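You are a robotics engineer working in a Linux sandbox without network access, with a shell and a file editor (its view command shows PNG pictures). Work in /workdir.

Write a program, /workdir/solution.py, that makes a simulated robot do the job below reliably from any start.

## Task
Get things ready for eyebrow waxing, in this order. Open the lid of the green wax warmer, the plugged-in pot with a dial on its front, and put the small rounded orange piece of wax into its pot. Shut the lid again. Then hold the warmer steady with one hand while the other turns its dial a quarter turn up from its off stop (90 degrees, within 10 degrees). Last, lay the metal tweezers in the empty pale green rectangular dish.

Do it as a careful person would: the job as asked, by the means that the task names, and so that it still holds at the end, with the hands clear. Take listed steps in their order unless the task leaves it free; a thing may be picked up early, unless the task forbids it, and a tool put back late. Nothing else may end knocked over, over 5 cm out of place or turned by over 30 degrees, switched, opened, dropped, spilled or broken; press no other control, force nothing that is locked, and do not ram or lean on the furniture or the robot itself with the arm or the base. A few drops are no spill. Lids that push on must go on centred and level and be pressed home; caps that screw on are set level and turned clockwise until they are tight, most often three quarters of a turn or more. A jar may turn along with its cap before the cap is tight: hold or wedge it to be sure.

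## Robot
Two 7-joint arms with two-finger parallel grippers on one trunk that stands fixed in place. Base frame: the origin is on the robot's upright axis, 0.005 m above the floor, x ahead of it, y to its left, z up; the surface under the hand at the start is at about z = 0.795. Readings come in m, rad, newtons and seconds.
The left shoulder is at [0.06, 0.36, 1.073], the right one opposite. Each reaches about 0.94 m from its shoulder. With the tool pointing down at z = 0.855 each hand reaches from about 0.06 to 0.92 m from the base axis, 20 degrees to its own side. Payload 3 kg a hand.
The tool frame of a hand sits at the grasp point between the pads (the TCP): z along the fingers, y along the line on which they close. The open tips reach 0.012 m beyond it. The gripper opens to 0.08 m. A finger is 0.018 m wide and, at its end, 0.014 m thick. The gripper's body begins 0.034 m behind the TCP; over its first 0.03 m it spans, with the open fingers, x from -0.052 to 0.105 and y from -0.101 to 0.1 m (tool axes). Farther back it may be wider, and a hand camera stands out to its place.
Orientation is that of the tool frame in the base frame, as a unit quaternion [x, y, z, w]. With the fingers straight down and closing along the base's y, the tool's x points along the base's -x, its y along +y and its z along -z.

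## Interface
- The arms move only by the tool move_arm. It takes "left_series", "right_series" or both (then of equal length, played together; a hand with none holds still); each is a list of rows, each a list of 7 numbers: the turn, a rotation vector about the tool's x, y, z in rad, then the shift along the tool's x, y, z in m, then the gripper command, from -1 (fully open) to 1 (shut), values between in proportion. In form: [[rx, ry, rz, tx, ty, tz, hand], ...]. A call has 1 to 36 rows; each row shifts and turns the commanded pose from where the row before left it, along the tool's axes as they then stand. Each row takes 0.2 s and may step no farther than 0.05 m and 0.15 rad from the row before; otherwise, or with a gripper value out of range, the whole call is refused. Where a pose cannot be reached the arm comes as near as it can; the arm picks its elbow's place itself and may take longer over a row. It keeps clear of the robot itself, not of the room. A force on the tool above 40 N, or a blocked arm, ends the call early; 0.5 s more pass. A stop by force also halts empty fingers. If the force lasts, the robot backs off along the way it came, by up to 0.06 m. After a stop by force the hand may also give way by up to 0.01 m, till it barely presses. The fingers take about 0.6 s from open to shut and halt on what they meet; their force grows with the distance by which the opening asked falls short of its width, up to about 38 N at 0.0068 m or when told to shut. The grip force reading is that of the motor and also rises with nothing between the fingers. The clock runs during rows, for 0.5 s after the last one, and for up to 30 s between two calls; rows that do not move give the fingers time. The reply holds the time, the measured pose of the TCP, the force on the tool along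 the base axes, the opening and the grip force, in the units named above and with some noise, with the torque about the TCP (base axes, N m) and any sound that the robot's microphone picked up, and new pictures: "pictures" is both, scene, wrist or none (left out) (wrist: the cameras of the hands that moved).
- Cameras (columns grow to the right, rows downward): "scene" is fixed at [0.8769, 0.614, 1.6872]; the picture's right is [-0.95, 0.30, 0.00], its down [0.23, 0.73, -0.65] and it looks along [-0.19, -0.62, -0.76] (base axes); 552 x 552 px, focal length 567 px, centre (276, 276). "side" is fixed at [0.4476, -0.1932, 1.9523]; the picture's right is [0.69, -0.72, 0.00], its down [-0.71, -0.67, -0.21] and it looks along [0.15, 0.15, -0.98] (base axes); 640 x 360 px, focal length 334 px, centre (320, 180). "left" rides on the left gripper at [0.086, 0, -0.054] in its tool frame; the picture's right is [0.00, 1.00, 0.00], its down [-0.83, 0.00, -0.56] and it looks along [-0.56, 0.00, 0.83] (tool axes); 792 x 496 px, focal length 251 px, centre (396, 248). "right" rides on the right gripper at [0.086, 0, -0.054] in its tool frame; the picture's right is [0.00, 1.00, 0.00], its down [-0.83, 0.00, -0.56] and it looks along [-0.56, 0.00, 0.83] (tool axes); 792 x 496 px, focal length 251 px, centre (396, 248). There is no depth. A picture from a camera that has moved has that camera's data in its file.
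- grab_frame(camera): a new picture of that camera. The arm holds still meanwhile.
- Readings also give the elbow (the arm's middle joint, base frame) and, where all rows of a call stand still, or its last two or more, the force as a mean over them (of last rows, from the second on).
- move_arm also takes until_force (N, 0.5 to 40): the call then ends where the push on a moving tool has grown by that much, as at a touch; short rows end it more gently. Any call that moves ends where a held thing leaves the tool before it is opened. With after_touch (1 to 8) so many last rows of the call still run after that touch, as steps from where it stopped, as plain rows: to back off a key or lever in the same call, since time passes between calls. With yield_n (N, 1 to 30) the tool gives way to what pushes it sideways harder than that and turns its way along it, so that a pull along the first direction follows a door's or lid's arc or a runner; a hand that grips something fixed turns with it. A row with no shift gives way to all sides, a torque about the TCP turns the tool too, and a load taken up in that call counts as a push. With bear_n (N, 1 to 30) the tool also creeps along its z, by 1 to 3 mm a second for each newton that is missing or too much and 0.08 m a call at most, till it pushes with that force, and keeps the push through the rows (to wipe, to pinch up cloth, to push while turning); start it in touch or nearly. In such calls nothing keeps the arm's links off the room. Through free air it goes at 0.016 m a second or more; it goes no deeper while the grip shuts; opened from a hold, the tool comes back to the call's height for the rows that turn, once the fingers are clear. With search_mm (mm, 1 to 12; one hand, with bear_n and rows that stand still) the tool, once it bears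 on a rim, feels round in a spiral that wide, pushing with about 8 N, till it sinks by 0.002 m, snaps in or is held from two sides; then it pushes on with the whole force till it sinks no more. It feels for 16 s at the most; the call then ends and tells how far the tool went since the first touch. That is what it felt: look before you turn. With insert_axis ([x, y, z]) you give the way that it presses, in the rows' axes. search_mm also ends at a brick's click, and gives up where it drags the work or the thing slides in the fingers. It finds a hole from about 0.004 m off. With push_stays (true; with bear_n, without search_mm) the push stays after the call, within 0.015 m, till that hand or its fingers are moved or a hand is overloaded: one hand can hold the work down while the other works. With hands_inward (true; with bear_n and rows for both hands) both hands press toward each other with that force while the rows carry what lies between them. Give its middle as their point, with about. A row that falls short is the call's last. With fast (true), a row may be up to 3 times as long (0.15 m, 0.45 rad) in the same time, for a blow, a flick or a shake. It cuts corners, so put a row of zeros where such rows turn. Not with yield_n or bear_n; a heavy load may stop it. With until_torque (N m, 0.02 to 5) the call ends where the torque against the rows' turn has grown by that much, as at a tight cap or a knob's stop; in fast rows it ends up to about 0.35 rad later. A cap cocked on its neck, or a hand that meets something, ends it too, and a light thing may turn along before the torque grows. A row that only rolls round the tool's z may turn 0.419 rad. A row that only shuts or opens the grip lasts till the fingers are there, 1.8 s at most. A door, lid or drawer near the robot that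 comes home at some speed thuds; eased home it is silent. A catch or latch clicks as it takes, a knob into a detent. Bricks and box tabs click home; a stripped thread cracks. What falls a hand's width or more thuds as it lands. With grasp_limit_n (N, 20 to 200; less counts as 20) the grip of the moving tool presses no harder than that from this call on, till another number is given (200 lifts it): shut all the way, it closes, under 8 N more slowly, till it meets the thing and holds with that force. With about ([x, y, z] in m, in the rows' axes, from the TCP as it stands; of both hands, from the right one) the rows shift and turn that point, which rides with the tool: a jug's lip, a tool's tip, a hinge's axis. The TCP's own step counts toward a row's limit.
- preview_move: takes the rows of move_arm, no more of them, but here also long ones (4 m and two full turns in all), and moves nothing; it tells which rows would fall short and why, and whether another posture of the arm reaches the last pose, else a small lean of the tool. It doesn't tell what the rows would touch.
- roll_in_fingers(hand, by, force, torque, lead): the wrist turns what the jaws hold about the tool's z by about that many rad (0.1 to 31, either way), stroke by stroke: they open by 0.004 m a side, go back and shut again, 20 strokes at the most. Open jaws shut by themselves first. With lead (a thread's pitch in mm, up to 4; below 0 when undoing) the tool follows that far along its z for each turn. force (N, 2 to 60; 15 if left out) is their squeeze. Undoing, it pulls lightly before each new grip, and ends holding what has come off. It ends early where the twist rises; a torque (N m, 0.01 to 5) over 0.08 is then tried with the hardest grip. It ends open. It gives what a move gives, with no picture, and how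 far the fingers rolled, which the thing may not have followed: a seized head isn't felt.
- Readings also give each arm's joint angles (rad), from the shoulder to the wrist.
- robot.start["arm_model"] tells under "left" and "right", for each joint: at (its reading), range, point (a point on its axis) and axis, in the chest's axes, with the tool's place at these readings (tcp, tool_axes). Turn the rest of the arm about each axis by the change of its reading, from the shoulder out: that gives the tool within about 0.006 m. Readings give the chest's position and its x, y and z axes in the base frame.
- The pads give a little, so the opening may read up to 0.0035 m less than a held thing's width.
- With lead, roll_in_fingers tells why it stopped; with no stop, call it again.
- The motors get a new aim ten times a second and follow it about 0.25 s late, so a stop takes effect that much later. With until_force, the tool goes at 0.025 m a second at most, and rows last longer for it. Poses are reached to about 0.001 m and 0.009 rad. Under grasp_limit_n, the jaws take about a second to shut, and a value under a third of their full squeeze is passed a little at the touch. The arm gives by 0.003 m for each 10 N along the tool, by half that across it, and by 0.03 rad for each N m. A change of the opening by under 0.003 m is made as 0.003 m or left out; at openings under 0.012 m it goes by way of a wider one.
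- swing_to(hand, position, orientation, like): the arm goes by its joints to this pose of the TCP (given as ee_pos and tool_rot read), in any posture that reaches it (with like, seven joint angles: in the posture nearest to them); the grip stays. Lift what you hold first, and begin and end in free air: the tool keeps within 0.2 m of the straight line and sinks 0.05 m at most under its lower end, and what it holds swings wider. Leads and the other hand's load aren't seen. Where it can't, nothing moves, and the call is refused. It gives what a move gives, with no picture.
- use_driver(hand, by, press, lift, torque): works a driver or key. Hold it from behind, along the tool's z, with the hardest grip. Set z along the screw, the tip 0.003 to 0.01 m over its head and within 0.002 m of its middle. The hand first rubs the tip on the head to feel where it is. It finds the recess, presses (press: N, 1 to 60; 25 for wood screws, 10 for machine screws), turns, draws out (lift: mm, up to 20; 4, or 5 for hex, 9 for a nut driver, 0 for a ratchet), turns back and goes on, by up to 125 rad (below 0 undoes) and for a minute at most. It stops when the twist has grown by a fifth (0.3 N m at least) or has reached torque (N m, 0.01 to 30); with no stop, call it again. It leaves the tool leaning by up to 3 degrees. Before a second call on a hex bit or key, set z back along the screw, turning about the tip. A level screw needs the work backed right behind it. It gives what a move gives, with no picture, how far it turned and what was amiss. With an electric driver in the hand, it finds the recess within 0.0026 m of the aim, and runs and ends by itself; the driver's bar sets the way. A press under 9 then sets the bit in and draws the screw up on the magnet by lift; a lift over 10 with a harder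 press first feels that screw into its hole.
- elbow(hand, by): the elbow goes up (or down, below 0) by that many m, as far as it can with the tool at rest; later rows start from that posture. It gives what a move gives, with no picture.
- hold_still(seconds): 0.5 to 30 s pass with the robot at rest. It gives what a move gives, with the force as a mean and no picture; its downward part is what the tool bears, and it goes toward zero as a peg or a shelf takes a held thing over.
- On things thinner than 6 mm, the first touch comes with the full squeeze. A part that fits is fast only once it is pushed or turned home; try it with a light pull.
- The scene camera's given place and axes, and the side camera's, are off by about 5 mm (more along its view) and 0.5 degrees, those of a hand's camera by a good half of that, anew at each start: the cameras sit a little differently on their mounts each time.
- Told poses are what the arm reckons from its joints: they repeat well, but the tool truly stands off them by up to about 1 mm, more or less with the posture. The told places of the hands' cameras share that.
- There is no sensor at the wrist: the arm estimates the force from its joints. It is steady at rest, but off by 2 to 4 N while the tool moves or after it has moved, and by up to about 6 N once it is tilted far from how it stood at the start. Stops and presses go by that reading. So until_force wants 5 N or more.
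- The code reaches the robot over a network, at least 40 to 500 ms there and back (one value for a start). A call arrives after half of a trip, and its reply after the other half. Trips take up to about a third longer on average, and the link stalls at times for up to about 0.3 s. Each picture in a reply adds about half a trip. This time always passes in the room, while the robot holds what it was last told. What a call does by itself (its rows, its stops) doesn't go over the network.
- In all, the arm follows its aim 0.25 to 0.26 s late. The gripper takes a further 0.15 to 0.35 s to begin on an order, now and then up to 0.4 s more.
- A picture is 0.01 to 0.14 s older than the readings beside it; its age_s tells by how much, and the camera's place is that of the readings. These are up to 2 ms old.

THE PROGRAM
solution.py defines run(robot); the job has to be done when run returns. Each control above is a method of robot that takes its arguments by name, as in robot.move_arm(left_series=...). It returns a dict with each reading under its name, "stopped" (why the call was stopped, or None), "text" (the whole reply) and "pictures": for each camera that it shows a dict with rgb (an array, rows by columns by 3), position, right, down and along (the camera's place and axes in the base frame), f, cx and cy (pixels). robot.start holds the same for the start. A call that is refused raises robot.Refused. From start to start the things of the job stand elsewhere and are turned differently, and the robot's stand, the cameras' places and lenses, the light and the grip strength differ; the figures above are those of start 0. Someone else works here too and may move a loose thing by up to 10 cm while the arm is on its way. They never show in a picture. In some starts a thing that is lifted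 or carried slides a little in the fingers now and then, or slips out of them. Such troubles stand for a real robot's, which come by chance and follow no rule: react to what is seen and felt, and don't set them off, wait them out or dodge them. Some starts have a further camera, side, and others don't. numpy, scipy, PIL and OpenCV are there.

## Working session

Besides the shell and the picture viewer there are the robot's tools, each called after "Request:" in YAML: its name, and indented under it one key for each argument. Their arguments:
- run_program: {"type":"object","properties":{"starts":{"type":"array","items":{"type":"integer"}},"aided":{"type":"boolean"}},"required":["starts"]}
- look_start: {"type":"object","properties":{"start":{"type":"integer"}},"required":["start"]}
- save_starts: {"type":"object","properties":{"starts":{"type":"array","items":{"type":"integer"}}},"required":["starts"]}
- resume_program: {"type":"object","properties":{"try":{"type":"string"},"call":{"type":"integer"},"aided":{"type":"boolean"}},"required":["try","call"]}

Start 0 reads:
time_s: 0.0
left_ee_pos: [0.5923, 0.2337, 1.234]
left_tool_rot: [0.0, 1.0, 0.0, 0.0]
left_contact_force: [0.0, 0.0, 0.0]
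left_wrist_torque: [0.0, 0.0, 0.0]
left_grip_width: 0.0799
left_finger_force: 0.0
left_joint angles: [0.133, -0.04, 0.098, 1.698, 0.003, 1.484, 0.23]
left_elbow: [0.127, 0.343, 1.3919]
right_ee_pos: [0.6087, -0.2152, 1.2224]
right_tool_rot: [-0.001, 1.0, 0.0, 0.0]
right_contact_force: [0.0, 0.0, 0.0]
right_wrist_torque: [0.0, 0.0, 0.0]
right_grip_width: 0.0799
right_finger_force: 0.1
right_joint angles: [0.161, 0.021, 0.098, 1.655, -0.002, 1.468, 0.258]
right_elbow: [0.146, -0.3379, 1.3871]
chest position: [-0.0001, -0.0001, 1.073]
chest axes: [[1.0, 0.0005, 0.0], [-0.0005, 1.0, 0.0], [0.0, 0.0, 1.0]]
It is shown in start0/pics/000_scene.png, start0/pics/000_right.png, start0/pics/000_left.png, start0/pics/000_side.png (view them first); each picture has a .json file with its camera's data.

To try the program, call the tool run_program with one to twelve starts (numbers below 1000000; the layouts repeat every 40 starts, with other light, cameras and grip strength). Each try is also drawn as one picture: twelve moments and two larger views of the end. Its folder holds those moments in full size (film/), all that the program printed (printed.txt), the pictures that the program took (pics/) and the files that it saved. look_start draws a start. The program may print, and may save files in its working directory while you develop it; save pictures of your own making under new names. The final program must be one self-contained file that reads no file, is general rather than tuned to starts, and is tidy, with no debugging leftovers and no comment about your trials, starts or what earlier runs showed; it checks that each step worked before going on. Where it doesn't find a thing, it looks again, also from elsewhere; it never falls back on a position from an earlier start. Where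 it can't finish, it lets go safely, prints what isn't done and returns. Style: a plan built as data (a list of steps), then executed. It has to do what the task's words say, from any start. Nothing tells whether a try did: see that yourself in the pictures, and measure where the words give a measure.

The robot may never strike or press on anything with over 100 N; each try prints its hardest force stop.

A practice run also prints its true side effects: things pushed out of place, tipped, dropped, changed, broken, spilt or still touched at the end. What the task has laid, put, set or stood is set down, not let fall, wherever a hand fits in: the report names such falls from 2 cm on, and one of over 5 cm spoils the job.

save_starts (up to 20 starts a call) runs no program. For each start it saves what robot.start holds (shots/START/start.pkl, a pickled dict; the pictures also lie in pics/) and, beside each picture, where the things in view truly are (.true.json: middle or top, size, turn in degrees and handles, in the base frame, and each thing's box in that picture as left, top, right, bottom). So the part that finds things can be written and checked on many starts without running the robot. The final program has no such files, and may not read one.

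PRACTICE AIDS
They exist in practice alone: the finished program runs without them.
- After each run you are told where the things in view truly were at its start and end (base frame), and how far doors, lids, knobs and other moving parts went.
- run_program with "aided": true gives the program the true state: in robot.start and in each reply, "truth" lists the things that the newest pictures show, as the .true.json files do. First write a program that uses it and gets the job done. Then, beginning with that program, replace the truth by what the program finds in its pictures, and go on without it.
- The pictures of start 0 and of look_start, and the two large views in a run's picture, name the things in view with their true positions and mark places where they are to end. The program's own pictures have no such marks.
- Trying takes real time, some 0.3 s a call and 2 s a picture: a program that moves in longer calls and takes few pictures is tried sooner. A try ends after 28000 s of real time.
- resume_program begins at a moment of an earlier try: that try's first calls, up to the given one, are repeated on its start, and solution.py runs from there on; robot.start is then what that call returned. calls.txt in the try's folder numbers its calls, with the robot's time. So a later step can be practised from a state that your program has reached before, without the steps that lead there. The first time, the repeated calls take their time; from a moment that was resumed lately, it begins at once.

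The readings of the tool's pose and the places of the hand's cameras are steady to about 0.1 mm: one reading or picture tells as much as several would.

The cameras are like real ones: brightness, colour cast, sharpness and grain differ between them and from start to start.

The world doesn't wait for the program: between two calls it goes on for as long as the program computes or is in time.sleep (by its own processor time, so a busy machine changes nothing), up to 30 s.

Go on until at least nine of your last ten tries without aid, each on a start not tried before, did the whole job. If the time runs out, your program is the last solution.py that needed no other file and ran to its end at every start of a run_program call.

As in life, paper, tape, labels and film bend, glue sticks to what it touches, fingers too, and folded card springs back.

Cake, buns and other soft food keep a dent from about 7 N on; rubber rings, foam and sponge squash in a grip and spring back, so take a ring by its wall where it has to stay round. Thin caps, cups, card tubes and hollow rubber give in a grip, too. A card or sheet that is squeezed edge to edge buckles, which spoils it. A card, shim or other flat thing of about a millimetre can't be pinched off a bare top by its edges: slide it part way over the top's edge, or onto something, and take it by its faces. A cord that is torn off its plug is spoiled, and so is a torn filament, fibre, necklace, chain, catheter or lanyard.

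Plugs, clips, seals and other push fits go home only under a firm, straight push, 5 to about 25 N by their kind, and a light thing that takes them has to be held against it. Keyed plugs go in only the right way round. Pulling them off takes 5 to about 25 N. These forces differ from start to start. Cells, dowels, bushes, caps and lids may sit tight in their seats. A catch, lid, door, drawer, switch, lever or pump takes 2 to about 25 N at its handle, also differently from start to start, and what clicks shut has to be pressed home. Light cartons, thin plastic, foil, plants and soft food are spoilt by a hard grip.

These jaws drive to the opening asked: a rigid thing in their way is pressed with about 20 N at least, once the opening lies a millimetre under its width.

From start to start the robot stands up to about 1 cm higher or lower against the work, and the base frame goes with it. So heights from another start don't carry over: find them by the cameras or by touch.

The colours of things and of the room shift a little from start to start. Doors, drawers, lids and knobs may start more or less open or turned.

```bash
cd /workdir && ls -laR . | head -60 && cat start0/pics/*.json
```

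```text
.:
total 16
drwxr-xr-x  4 agent agent 4096 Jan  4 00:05 .
drwxr-xr-x 22 root  root  4096 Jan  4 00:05 ..
drwxr-xr-x  2 agent agent 4096 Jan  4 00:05 pics
drwxr-xr-x  3 agent agent 4096 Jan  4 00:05 start0

./pics:
total 8
drwxr-xr-x 2 agent agent 4096 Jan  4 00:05 .
drwxr-xr-x 4 agent agent 4096 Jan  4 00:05 ..

./start0:
total 12
drwxr-xr-x 3 agent agent 4096 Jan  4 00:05 .
drwxr-xr-x 4 agent agent 4096 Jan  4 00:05 ..
drwxr-xr-x 2 agent agent 4096 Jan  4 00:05 pics

./start0/pics:
total 1840
drwxr-xr-x 2 agent agent   4096 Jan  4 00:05 .
drwxr-xr-x 3 agent agent   4096 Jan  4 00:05 ..
-rw-r--r-- 1 agent agent    195 Jan  1  1970 000_left.json
-rw-r--r-- 1 agent agent 533382 Jan  1  1970 000_left.png
-rw-r--r-- 1 agent agent    195 Jan  1  1970 000_right.json
-rw-r--r-- 1 agent agent 512939 Jan  1  1970 000_right.png
-rw-r--r-- 1 agent agent    197 Jan  1  1970 000_scene.json
-rw-r--r-- 1 agent agent 457148 Jan  1  1970 000_scene.png
-rw-r--r-- 1 agent agent    198 Jan  1  1970 000_side.json
-rw-r--r-- 1 agent agent 344385 Jan  1  1970 000_side.png
{"position": [0.5048, 0.235, 1.2878], "right": [0.0007, 1.0, -0.0016], "down": [0.8273, 0.0004, 0.5617], "along": [0.5617, -0.0017, -0.8273], "f": 250.7, "cx": 396.0, "cy": 248.0, "age_s": 0.038}{"position": [0.5232, -0.2169, 1.2767], "right": [0.0002, 1.0, -0.002], "down": [0.8274, 0.001, 0.5617], "along": [0.5617, -0.0018, -0.8274], "f": 250.7, "cx": 396.0, "cy": 248.0, "age_s": 0.041}{"position": [0.8769, 0.614, 1.6872], "right": [-0.9547, 0.2976, 0.0], "down": [0.2261, 0.7253, -0.6503], "along": [-0.1935, -0.6208, -0.7597], "f": 566.6, "cx": 276.0, "cy": 276.0, "age_s": 0.026}{"position": [0.4476, -0.1932, 1.9523], "right": [0.6899, -0.7239, 0.0], "down": [-0.7076, -0.6744, -0.211], "along": [0.1528, 0.1456, -0.9775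], "f": 333.9, "cx": 320.0, "cy": 180.0, "age_s": 0.022}
```

View /workdir/start0/pics/000_scene.png

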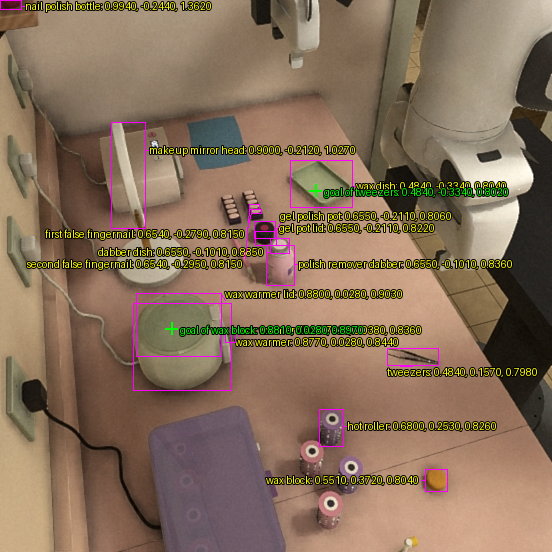

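View /workdir/start0/pics/000_right.png

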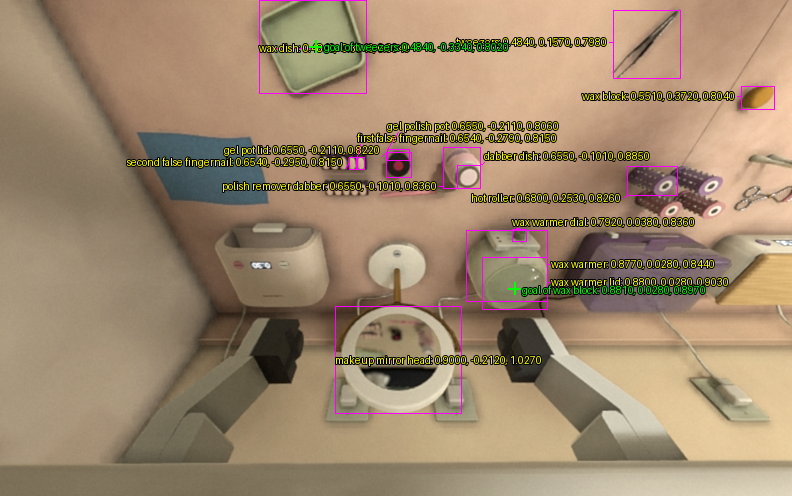

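View /workdir/start0/pics/000_left.png

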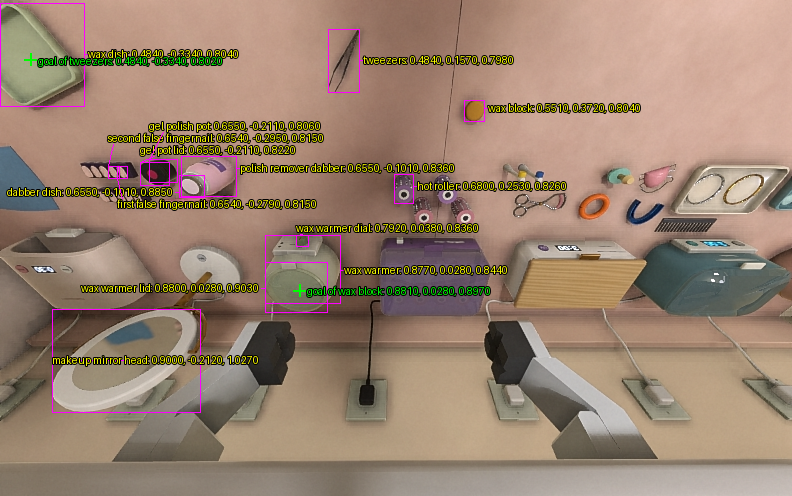

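View /workdir/start0/pics/000_side.png

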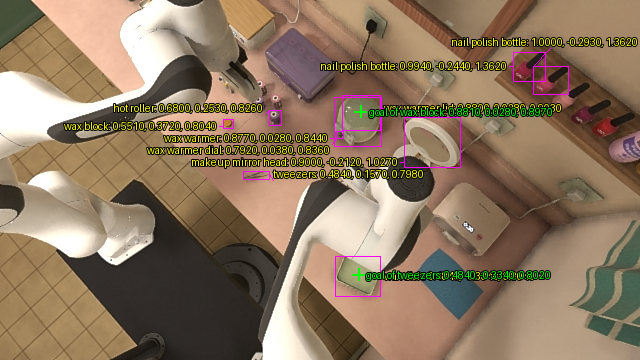

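Request:
save_starts:
  starts: [0,1,2,3,4,5,6,7,8,9,10,11,12,13,14,15,16,17,18,19]

```text
shots/0: start.pkl, pics/000_scene.true.json, pics/000_right.true.json, pics/000_left.true.json, pics/000_side.true.json
shots/1: start.pkl, pics/000_scene.true.json, pics/000_right.true.json, pics/000_left.true.json, pics/000_side.true.json
start 2: the simulator could not run this start; take another
shots/3: start.pkl, pics/000_scene.true.json, pics/000_right.true.json, pics/000_left.true.json, pics/000_side.true.json
shots/4: start.pkl, pics/000_scene.true.json, pics/000_right.true.json, pics/000_left.true.json, pics/000_side.true.json
shots/5: start.pkl, pics/000_scene.true.json, pics/000_right.true.json, pics/000_left.true.json, pics/000_side.true.json
shots/6: start.pkl, pics/000_scene.true.json, pics/000_right.true.json, pics/000_left.true.json, pics/000_side.true.json
start 7: the simulator could not run this start; take another
start 8: the simulator could not run this start; take another
shots/9: start.pkl, pics/000_scene.true.json, pics/000_right.true.json, pics/000_left.true.json, pics/000_side.true.json
start 10: the simulator could not run this start; take another
shots/11: start.pkl, pics/000_scene.true.json, pics/000_right.true.json, pics/000_left.true.json, pics/000_side.true.json
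shots/12: start.pkl, pics/000_scene.true.json, pics/000_right.true.json, pics/000_left.true.json, pics/000_side.true.json
shots/13: start.pkl, pics/000_scene.true.json, pics/000_right.true.json, pics/000_left.true.json, pics/000_side.true.json
shots/14: start.pkl, pics/000_scene.true.json, pics/000_right.true.json, pics/000_left.true.json, pics/000_side.true.json
shots/15: start.pkl, pics/000_scene.true.json, pics/000_right.true.json, pics/000_left.true.json, pics/000_side.true.json
shots/16: start.pkl, pics/000_scene.true.json, pics/000_right.true.json, pics/000_left.true.json, pics/000_side.true.json
shots/17: start.pkl, pics/000_scene.true.json, pics/000_right.true.json, pics/000_left.true.json, pics/000_side.true.json
shots/18: start.pkl, pics/000_scene.true.json, pics/000_right.true.json, pics/000_left.true.json, pics/000_side.true.json
start 19: the simulator could not run this start; take another
```

```bash
cd /workdir && ls -R shots | head -40; nproc; free -g; python -V; pip list 2>/dev/null | head -50
```

```text
shots:
0
1
11
12
13
14
15
16
17
18
3
4
5
6
9

shots/0:
pics
start.pkl

shots/0/pics:
000_left.json
000_left.png
000_left.true.json
000_right.json
000_right.png
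000_right.true.json
000_scene.json
000_scene.png
000_scene.true.json
000_side.json
000_side.png
000_side.true.json

shots/1:
pics
start.pkl

shots/1/pics:
2
               total        used        free      shared  buff/cache   available
Mem:               3           0           3           0           0           3
Swap:              0           0           0
Python 3.13.15
```

```bash
cd /workdir && cat shots/0/pics/000_scene.true.json; python - <<'E'
import pickle
d=pickle.load(open('shots/0/start.pkl','rb'))
for k,v in d.items():
    if k=='pictures':
        for c,p in v.items(): print(c,{a:(b if a!='rgb' else b.shape) for a,b in p.items()})
    else: print(k,v)
import cv2,scipy,numpy
print(cv2.__version__,scipy.__version__,numpy.__version__)
E
python -c "import torch" ; python -c "import sklearn"; python -c "import matplotlib"; which gcc g++ cc
```

```text
{"time_s": 0.0, "things": [{"name": "wax warmer lid", "centre": [0.88, 0.028, 0.903], "handles": [[0.805, 0.028, 0.897]], "moves": "turns", "axis": [0.01, 1.0, 0.0], "pivot": [0.949, 0.027, 0.896], "now": -0.0, "shut_open": [0.0, 100.0], "box": [136, 293, 221, 356]}, {"name": "wax block", "centre": [0.551, 0.372, 0.804], "size": [0.032, 0.032, 0.018], "yaw": -79.0, "tilt": 0, "foot_top_z": [0.795, 0.813], "box": [425, 469, 447, 491]}, {"name": "wax warmer", "centre": [0.877, 0.028, 0.844], "size": [0.15, 0.157, 0.098], "yaw": -90.0, "tilt": 0, "foot_top_z": [0.795, 0.893], "box": [133, 303, 231, 390]}, {"name": "wax warmer dial", "centre": [0.792, 0.038, 0.836], "handles": [[0.788, 0.038, 0.836]], "moves": "turns", "axis": [1.0, -0.01, 0.0], "pivot": [0.798, 0.038, 0.836], "now": 0.0, "shut_open": [0.0, 140.0], "box": [225, 328, 235, 342]}, {"name": "tweezers", "centre": [0.484, 0.157, 0.798], "size": [0.017,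 0.091, 0.006], "yaw": -124.0, "tilt": 0, "foot_top_z": [0.795, 0.801], "box": [387, 348, 438, 365]}, {"name": "wax dish", "centre": [0.484, -0.334, 0.804], "size": [0.13, 0.095, 0.018], "yaw": 109.0, "tilt": 0, "foot_top_z": [0.795, 0.813], "box": [290, 160, 352, 207]}, {"name": "makeup mirror head", "centre": [0.9, -0.212, 1.027], "handles": [[0.9, -0.212, 1.117]], "moves": "turns", "axis": [0.01, 1.0, 0.0], "pivot": [0.9, -0.212, 1.027], "now": 0.0, "shut_open": [0.0, 40.0], "box": [111, 122, 145, 228]}, {"name": "dabber dish", "centre": [0.655, -0.101, 0.885], "handles": [[0.655, -0.101, 0.887]], "moves": "slides", "axis": [0.0, 0.0, -1.0], "now": -0.0, "shut_open": [0.0, 0.004], "box": [270, 238, 289, 253]}, {"name": "gel pot lid", "centre": [0.655, -0.211, 0.822], "size": [0.043, 0.043, 0.009], "yaw": -90.0, "tilt": 0, "foot_top_z": [0.817, 0.826], "box": [254, 221, 275, 238]}, {"name": "nail polish bottle", "centre": [0.994, -0.244, 1.362], "size": [0.028, 0.028, 0.074], "yaw": -86.0, "tilt": 0, "foot_top_z": [1.325, 1.399], "box": [0, 0, 21, 9]}, {"name": "polish remover dabber", "centre": [0.655, -0.101, 0.836], "size": [0.054, 0.054, 0.083], "yaw": -90.0, "tilt": 0, "foot_top_z": [0.795, 0.878], "box": [266, 245, 294, 285]}, {"name": "first false fingernail", "centre": [0.654, -0.279, 0.815], "size": [0.012, 0.021, 0.003], "yaw": -90.0, "tilt": 0, "foot_top_z": [0.813, 0.816], "box": [251, 209, 261, 213]}, {"name": "hot roller", "centre": [0.68, 0.253, 0.826], "size": [0.035, 0.033, 0.062], "yaw": -90.0, "tilt": 0, "foot_top_z": [0.795, 0.857], "box": [319, 409, 343, 446]}, {"name": "second false fingernail", "centre": [0.654, -0.295, 0.815], "size": [0.012, 0.021, 0.003], "yaw": -90.0, "tilt": 0, "foot_top_z": [0.813, 0.816], "box": [249, 204, 259, 209]}, {"name":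 "nail polish bottle", "centre": [1.0, -0.293, 1.362], "size": [0.028, 0.028, 0.074], "yaw": -94.0, "tilt": 0, "foot_top_z": [1.325, 1.399]}, {"name": "gel polish pot", "centre": [0.655, -0.211, 0.806], "size": [0.042, 0.042, 0.022], "yaw": -90.0, "tilt": 0, "foot_top_z": [0.795, 0.817], "box": [255, 231, 276, 245]}]}stopped None
text time_s: 0.0
left_ee_pos: [0.5923, 0.2337, 1.234]
left_tool_rot: [0.0, 1.0, 0.0, 0.0]
left_contact_force: [0.0, 0.0, 0.0]
left_wrist_torque: [0.0, 0.0, 0.0]
left_grip_width: 0.0799
left_finger_force: 0.0
left_joint angles: [0.133, -0.04, 0.098, 1.698, 0.003, 1.484, 0.23]
left_elbow: [0.127, 0.343, 1.3919]
right_ee_pos: [0.6087, -0.2152, 1.2224]
right_tool_rot: [-0.001, 1.0, 0.0, 0.0]
right_contact_force: [0.0, 0.0, 0.0]
right_wrist_torque: [0.0, 0.0, 0.0]
right_grip_width: 0.0799
right_finger_force: 0.1
right_joint angles: [0.161, 0.021, 0.098, 1.655, -0.002, 1.468, 0.258]
right_elbow: [0.146, -0.3379, 1.3871]
chest position: [-0.0001, -0.0001, 1.073]
chest axes: [[1.0, 0.0005, 0.0], [-0.0005, 1.0, 0.0], [0.0, 0.0, 1.0]]
time_s 0.0
left_ee_pos [0.5923, 0.2337, 1.234]
left_tool_rot [0.0, 1.0, 0.0, 0.0]
left_contact_force [0.0, 0.0, 0.0]
left_wrist_torque [0.0, 0.0, 0.0]
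left_grip_width 0.0799
left_finger_force 0.0
left_joint angles [0.133, -0.04, 0.098, 1.698, 0.003, 1.484, 0.23]
left_elbow [0.127, 0.343, 1.3919]
right_ee_pos [0.6087, -0.2152, 1.2224]
right_tool_rot [-0.001, 1.0, 0.0, 0.0]
right_contact_force [0.0, 0.0, 0.0]
right_wrist_torque [0.0, 0.0, 0.0]
right_grip_width 0.0799
right_finger_force 0.1
right_joint angles [0.161, 0.021, 0.098, 1.655, -0.002, 1.468, 0.258]
right_elbow [0.146, -0.3379, 1.3871]
chest position [-0.0001, -0.0001, 1.073]
chest axes [[1.0, 0.0005, 0.0], [-0.0005, 1.0, 0.0], [0.0, 0.0, 1.0]]
scene {'position': array([0.8769, 0.614 , 1.6872]), 'right': array([-0.9547,  0.2976,  0.    ]), 'down': array([ 0.2261,  0.7253, -0.6503]), 'along': array([-0.1935, -0.6208, -0.7597]), 'f': 566.6, 'cx': 276.0, 'cy': 276.0, 'age_s': 0.026, 'rgb': (552, 552, 3)}
right {'position': array([ 0.5232, -0.2169,  1.2767]), 'right': array([ 2.e-04,  1.e+00, -2.e-03]), 'down': array([0.8274, 0.001 , 0.5617]), 'along': array([ 0.5617, -0.0018, -0.8274]), 'f': 250.7, 'cx': 396.0, 'cy': 248.0, 'age_s': 0.041, 'rgb': (496, 792, 3)}
left {'position': array([0.5048, 0.235 , 1.2878]), 'right': array([ 7.0e-04,  1.0e+00, -1.6e-03]), 'down': array([8.273e-01, 4.000e-04, 5.617e-01]), 'along': array([ 0.5617, -0.0017, -0.8273]), 'f': 250.7, 'cx': 396.0, 'cy': 248.0, 'age_s': 0.038, 'rgb': (496, 792, 3)}
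side {'position': array([ 0.4476, -0.1932,  1.9523]), 'right': array([ 0.6899, -0.7239,  0.    ]), 'down': array([-0.7076, -0.6744, -0.211 ]), 'along': array([ 0.1528,  0.1456, -0.9775]), 'f': 333.9, 'cx': 320.0, 'cy': 180.0, 'age_s': 0.022, 'rgb': (360, 640, 3)}
arm_model {'left': {'at': [0.1323, -0.04084, 0.09861, 1.69838, 0.00401, 1.48388, 0.23073], 'range': [[-2.86234, 2.86234], [-1.72788, 1.72788], [-2.86234, 2.86234], [0.10472, 3.03687], [-2.86234, 2.86234], [-0.57596, 3.12414], [-3.64774, 2.07694]], 'point': [[0.06, 0.36, 0.0], [0.06, 0.36, 0.0], [0.0472, 0.3617, 0.3157], [0.1275, 0.3428, 0.3191], [0.5068, 0.2535, 0.368], [0.5068, 0.2535, 0.368], [0.5925, 0.2334, 0.261]], 'axis': [[0.0, 0.0, -1.0], [0.1319, 0.9913, 0.0], [0.0405, -0.0054, -0.9992], [0.2288, 0.9735, 0.004], [-0.9699, 0.2276, 0.0868], [0.2285, 0.9736, 0.0001], [0.0, -0.0001, 1.0]], 'slides': [False, False, False, False, False, False, False], 'tcp': [0.5925, 0.2334, 0.161], 'tool_axes': [[-1.0, -0.0003, 0.0], [-0.0003, 1.0, 0.0001], [0.0, 0.0001, -1.0]]}, 'right': {'at': [0.16092, 0.02059, 0.09844, 1.6544, -0.00227, 1.46712, 0.25883], 'range': [[-2.86234, 2.86234], [-1.72788, 1.72788], [-2.86234, 2.86234], [0.10472, 3.03687], [-2.86234, 2.86234], [-0.57596, 3.12414], [-3.64774, 2.07694]], 'point': [[0.06, -0.36, 0.0], [0.06, -0.36, 0.0], [0.0664, -0.359, 0.3159], [0.1461, -0.3378, 0.3142], [0.5236, -0.2378, 0.3564], [0.5236, -0.2378, 0.3564], [0.6086, -0.2152, 0.2494]], 'axis': [[0.0, 0.0, 1.0], [-0.1602, 0.9871, 0.0], [0.0202, 0.0033, 0.9998], [-0.2564, 0.9666, 0.002], [0.9613, 0.2552, -0.1039], [-0.2566, 0.9665, -0.0002], [-0.0002, -0.0003, -1.0]], 'slides': [False, False, False, False, False, False, False], 'tcp': [0.6086, -0.2152, 0.1494], 'tool_axes': [[-1.0, -0.0006, 0.0002], [-0.0006, 1.0, -0.0003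], [-0.0002, -0.0003, -1.0]]}}
4.12.0 1.16.1 2.3.5Traceback (most recent call last):
  File "<string>", line 1, in <module>
    import torch
ModuleNotFoundError: No module named 'torch'
Traceback (most recent call last):
  File "<string>", line 1, in <module>
    import sklearn
ModuleNotFoundError: No module named 'sklearn'
Traceback (most recent call last):
  File "<string>", line 1, in <module>
    import matplotlib
ModuleNotFoundError: No module named 'matplotlib'
which: no gcc in (/usr/local/sbin:/usr/local/bin:/usr/sbin:/usr/bin:/sbin:/bin)
which: no g++ in (/usr/local/sbin:/usr/local/bin:/usr/sbin:/usr/bin:/sbin:/bin)
which: no cc in (/usr/local/sbin:/usr/local/bin:/usr/sbin:/usr/bin:/sbin:/bin)
```

Request:
save_starts:
  starts: [20,21,22,23,24,25,26,27,28,29,30,31,32,33,34,35,36,37,38,39]

```text
shots/20: start.pkl, pics/000_scene.true.json, pics/000_right.true.json, pics/000_left.true.json, pics/000_side.true.json
start 21: the simulator could not run this start; take another
shots/22: start.pkl, pics/000_scene.true.json, pics/000_right.true.json, pics/000_left.true.json, pics/000_side.true.json
start 23: the simulator could not run this start; take another
start 24: the simulator could not run this start; take another
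shots/25: start.pkl, pics/000_scene.true.json, pics/000_right.true.json, pics/000_left.true.json, pics/000_side.true.json
shots/26: start.pkl, pics/000_scene.true.json, pics/000_right.true.json, pics/000_left.true.json, pics/000_side.true.json
shots/27: start.pkl, pics/000_scene.true.json, pics/000_right.true.json, pics/000_left.true.json, pics/000_side.true.json
start 28: the simulator could not run this start; take another
shots/29: start.pkl, pics/000_scene.true.json, pics/000_right.true.json, pics/000_left.true.json, pics/000_side.true.json
shots/30: start.pkl, pics/000_scene.true.json, pics/000_right.true.json, pics/000_left.true.json, pics/000_side.true.json
shots/31: start.pkl, pics/000_scene.true.json, pics/000_right.true.json, pics/000_left.true.json, pics/000_side.true.json
shots/32: start.pkl, pics/000_scene.true.json, pics/000_right.true.json, pics/000_left.true.json, pics/000_side.true.json
shots/33: start.pkl, pics/000_scene.true.json, pics/000_right.true.json, pics/000_left.true.json, pics/000_side.true.json
start 34: the simulator could not run this start; take another
shots/35: start.pkl, pics/000_scene.true.json, pics/000_right.true.json, pics/000_left.true.json, pics/000_side.true.json
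shots/36: start.pkl, pics/000_scene.true.json, pics/000_right.true.json, pics/000_left.true.json, pics/000_side.true.json
start 37: the simulator could not run this start; take another
shots/38: start.pkl, pics/000_scene.true.json, pics/000_right.true.json, pics/000_left.true.json, pics/000_side.true.json
start 39: the simulator could not run this start; take another
```

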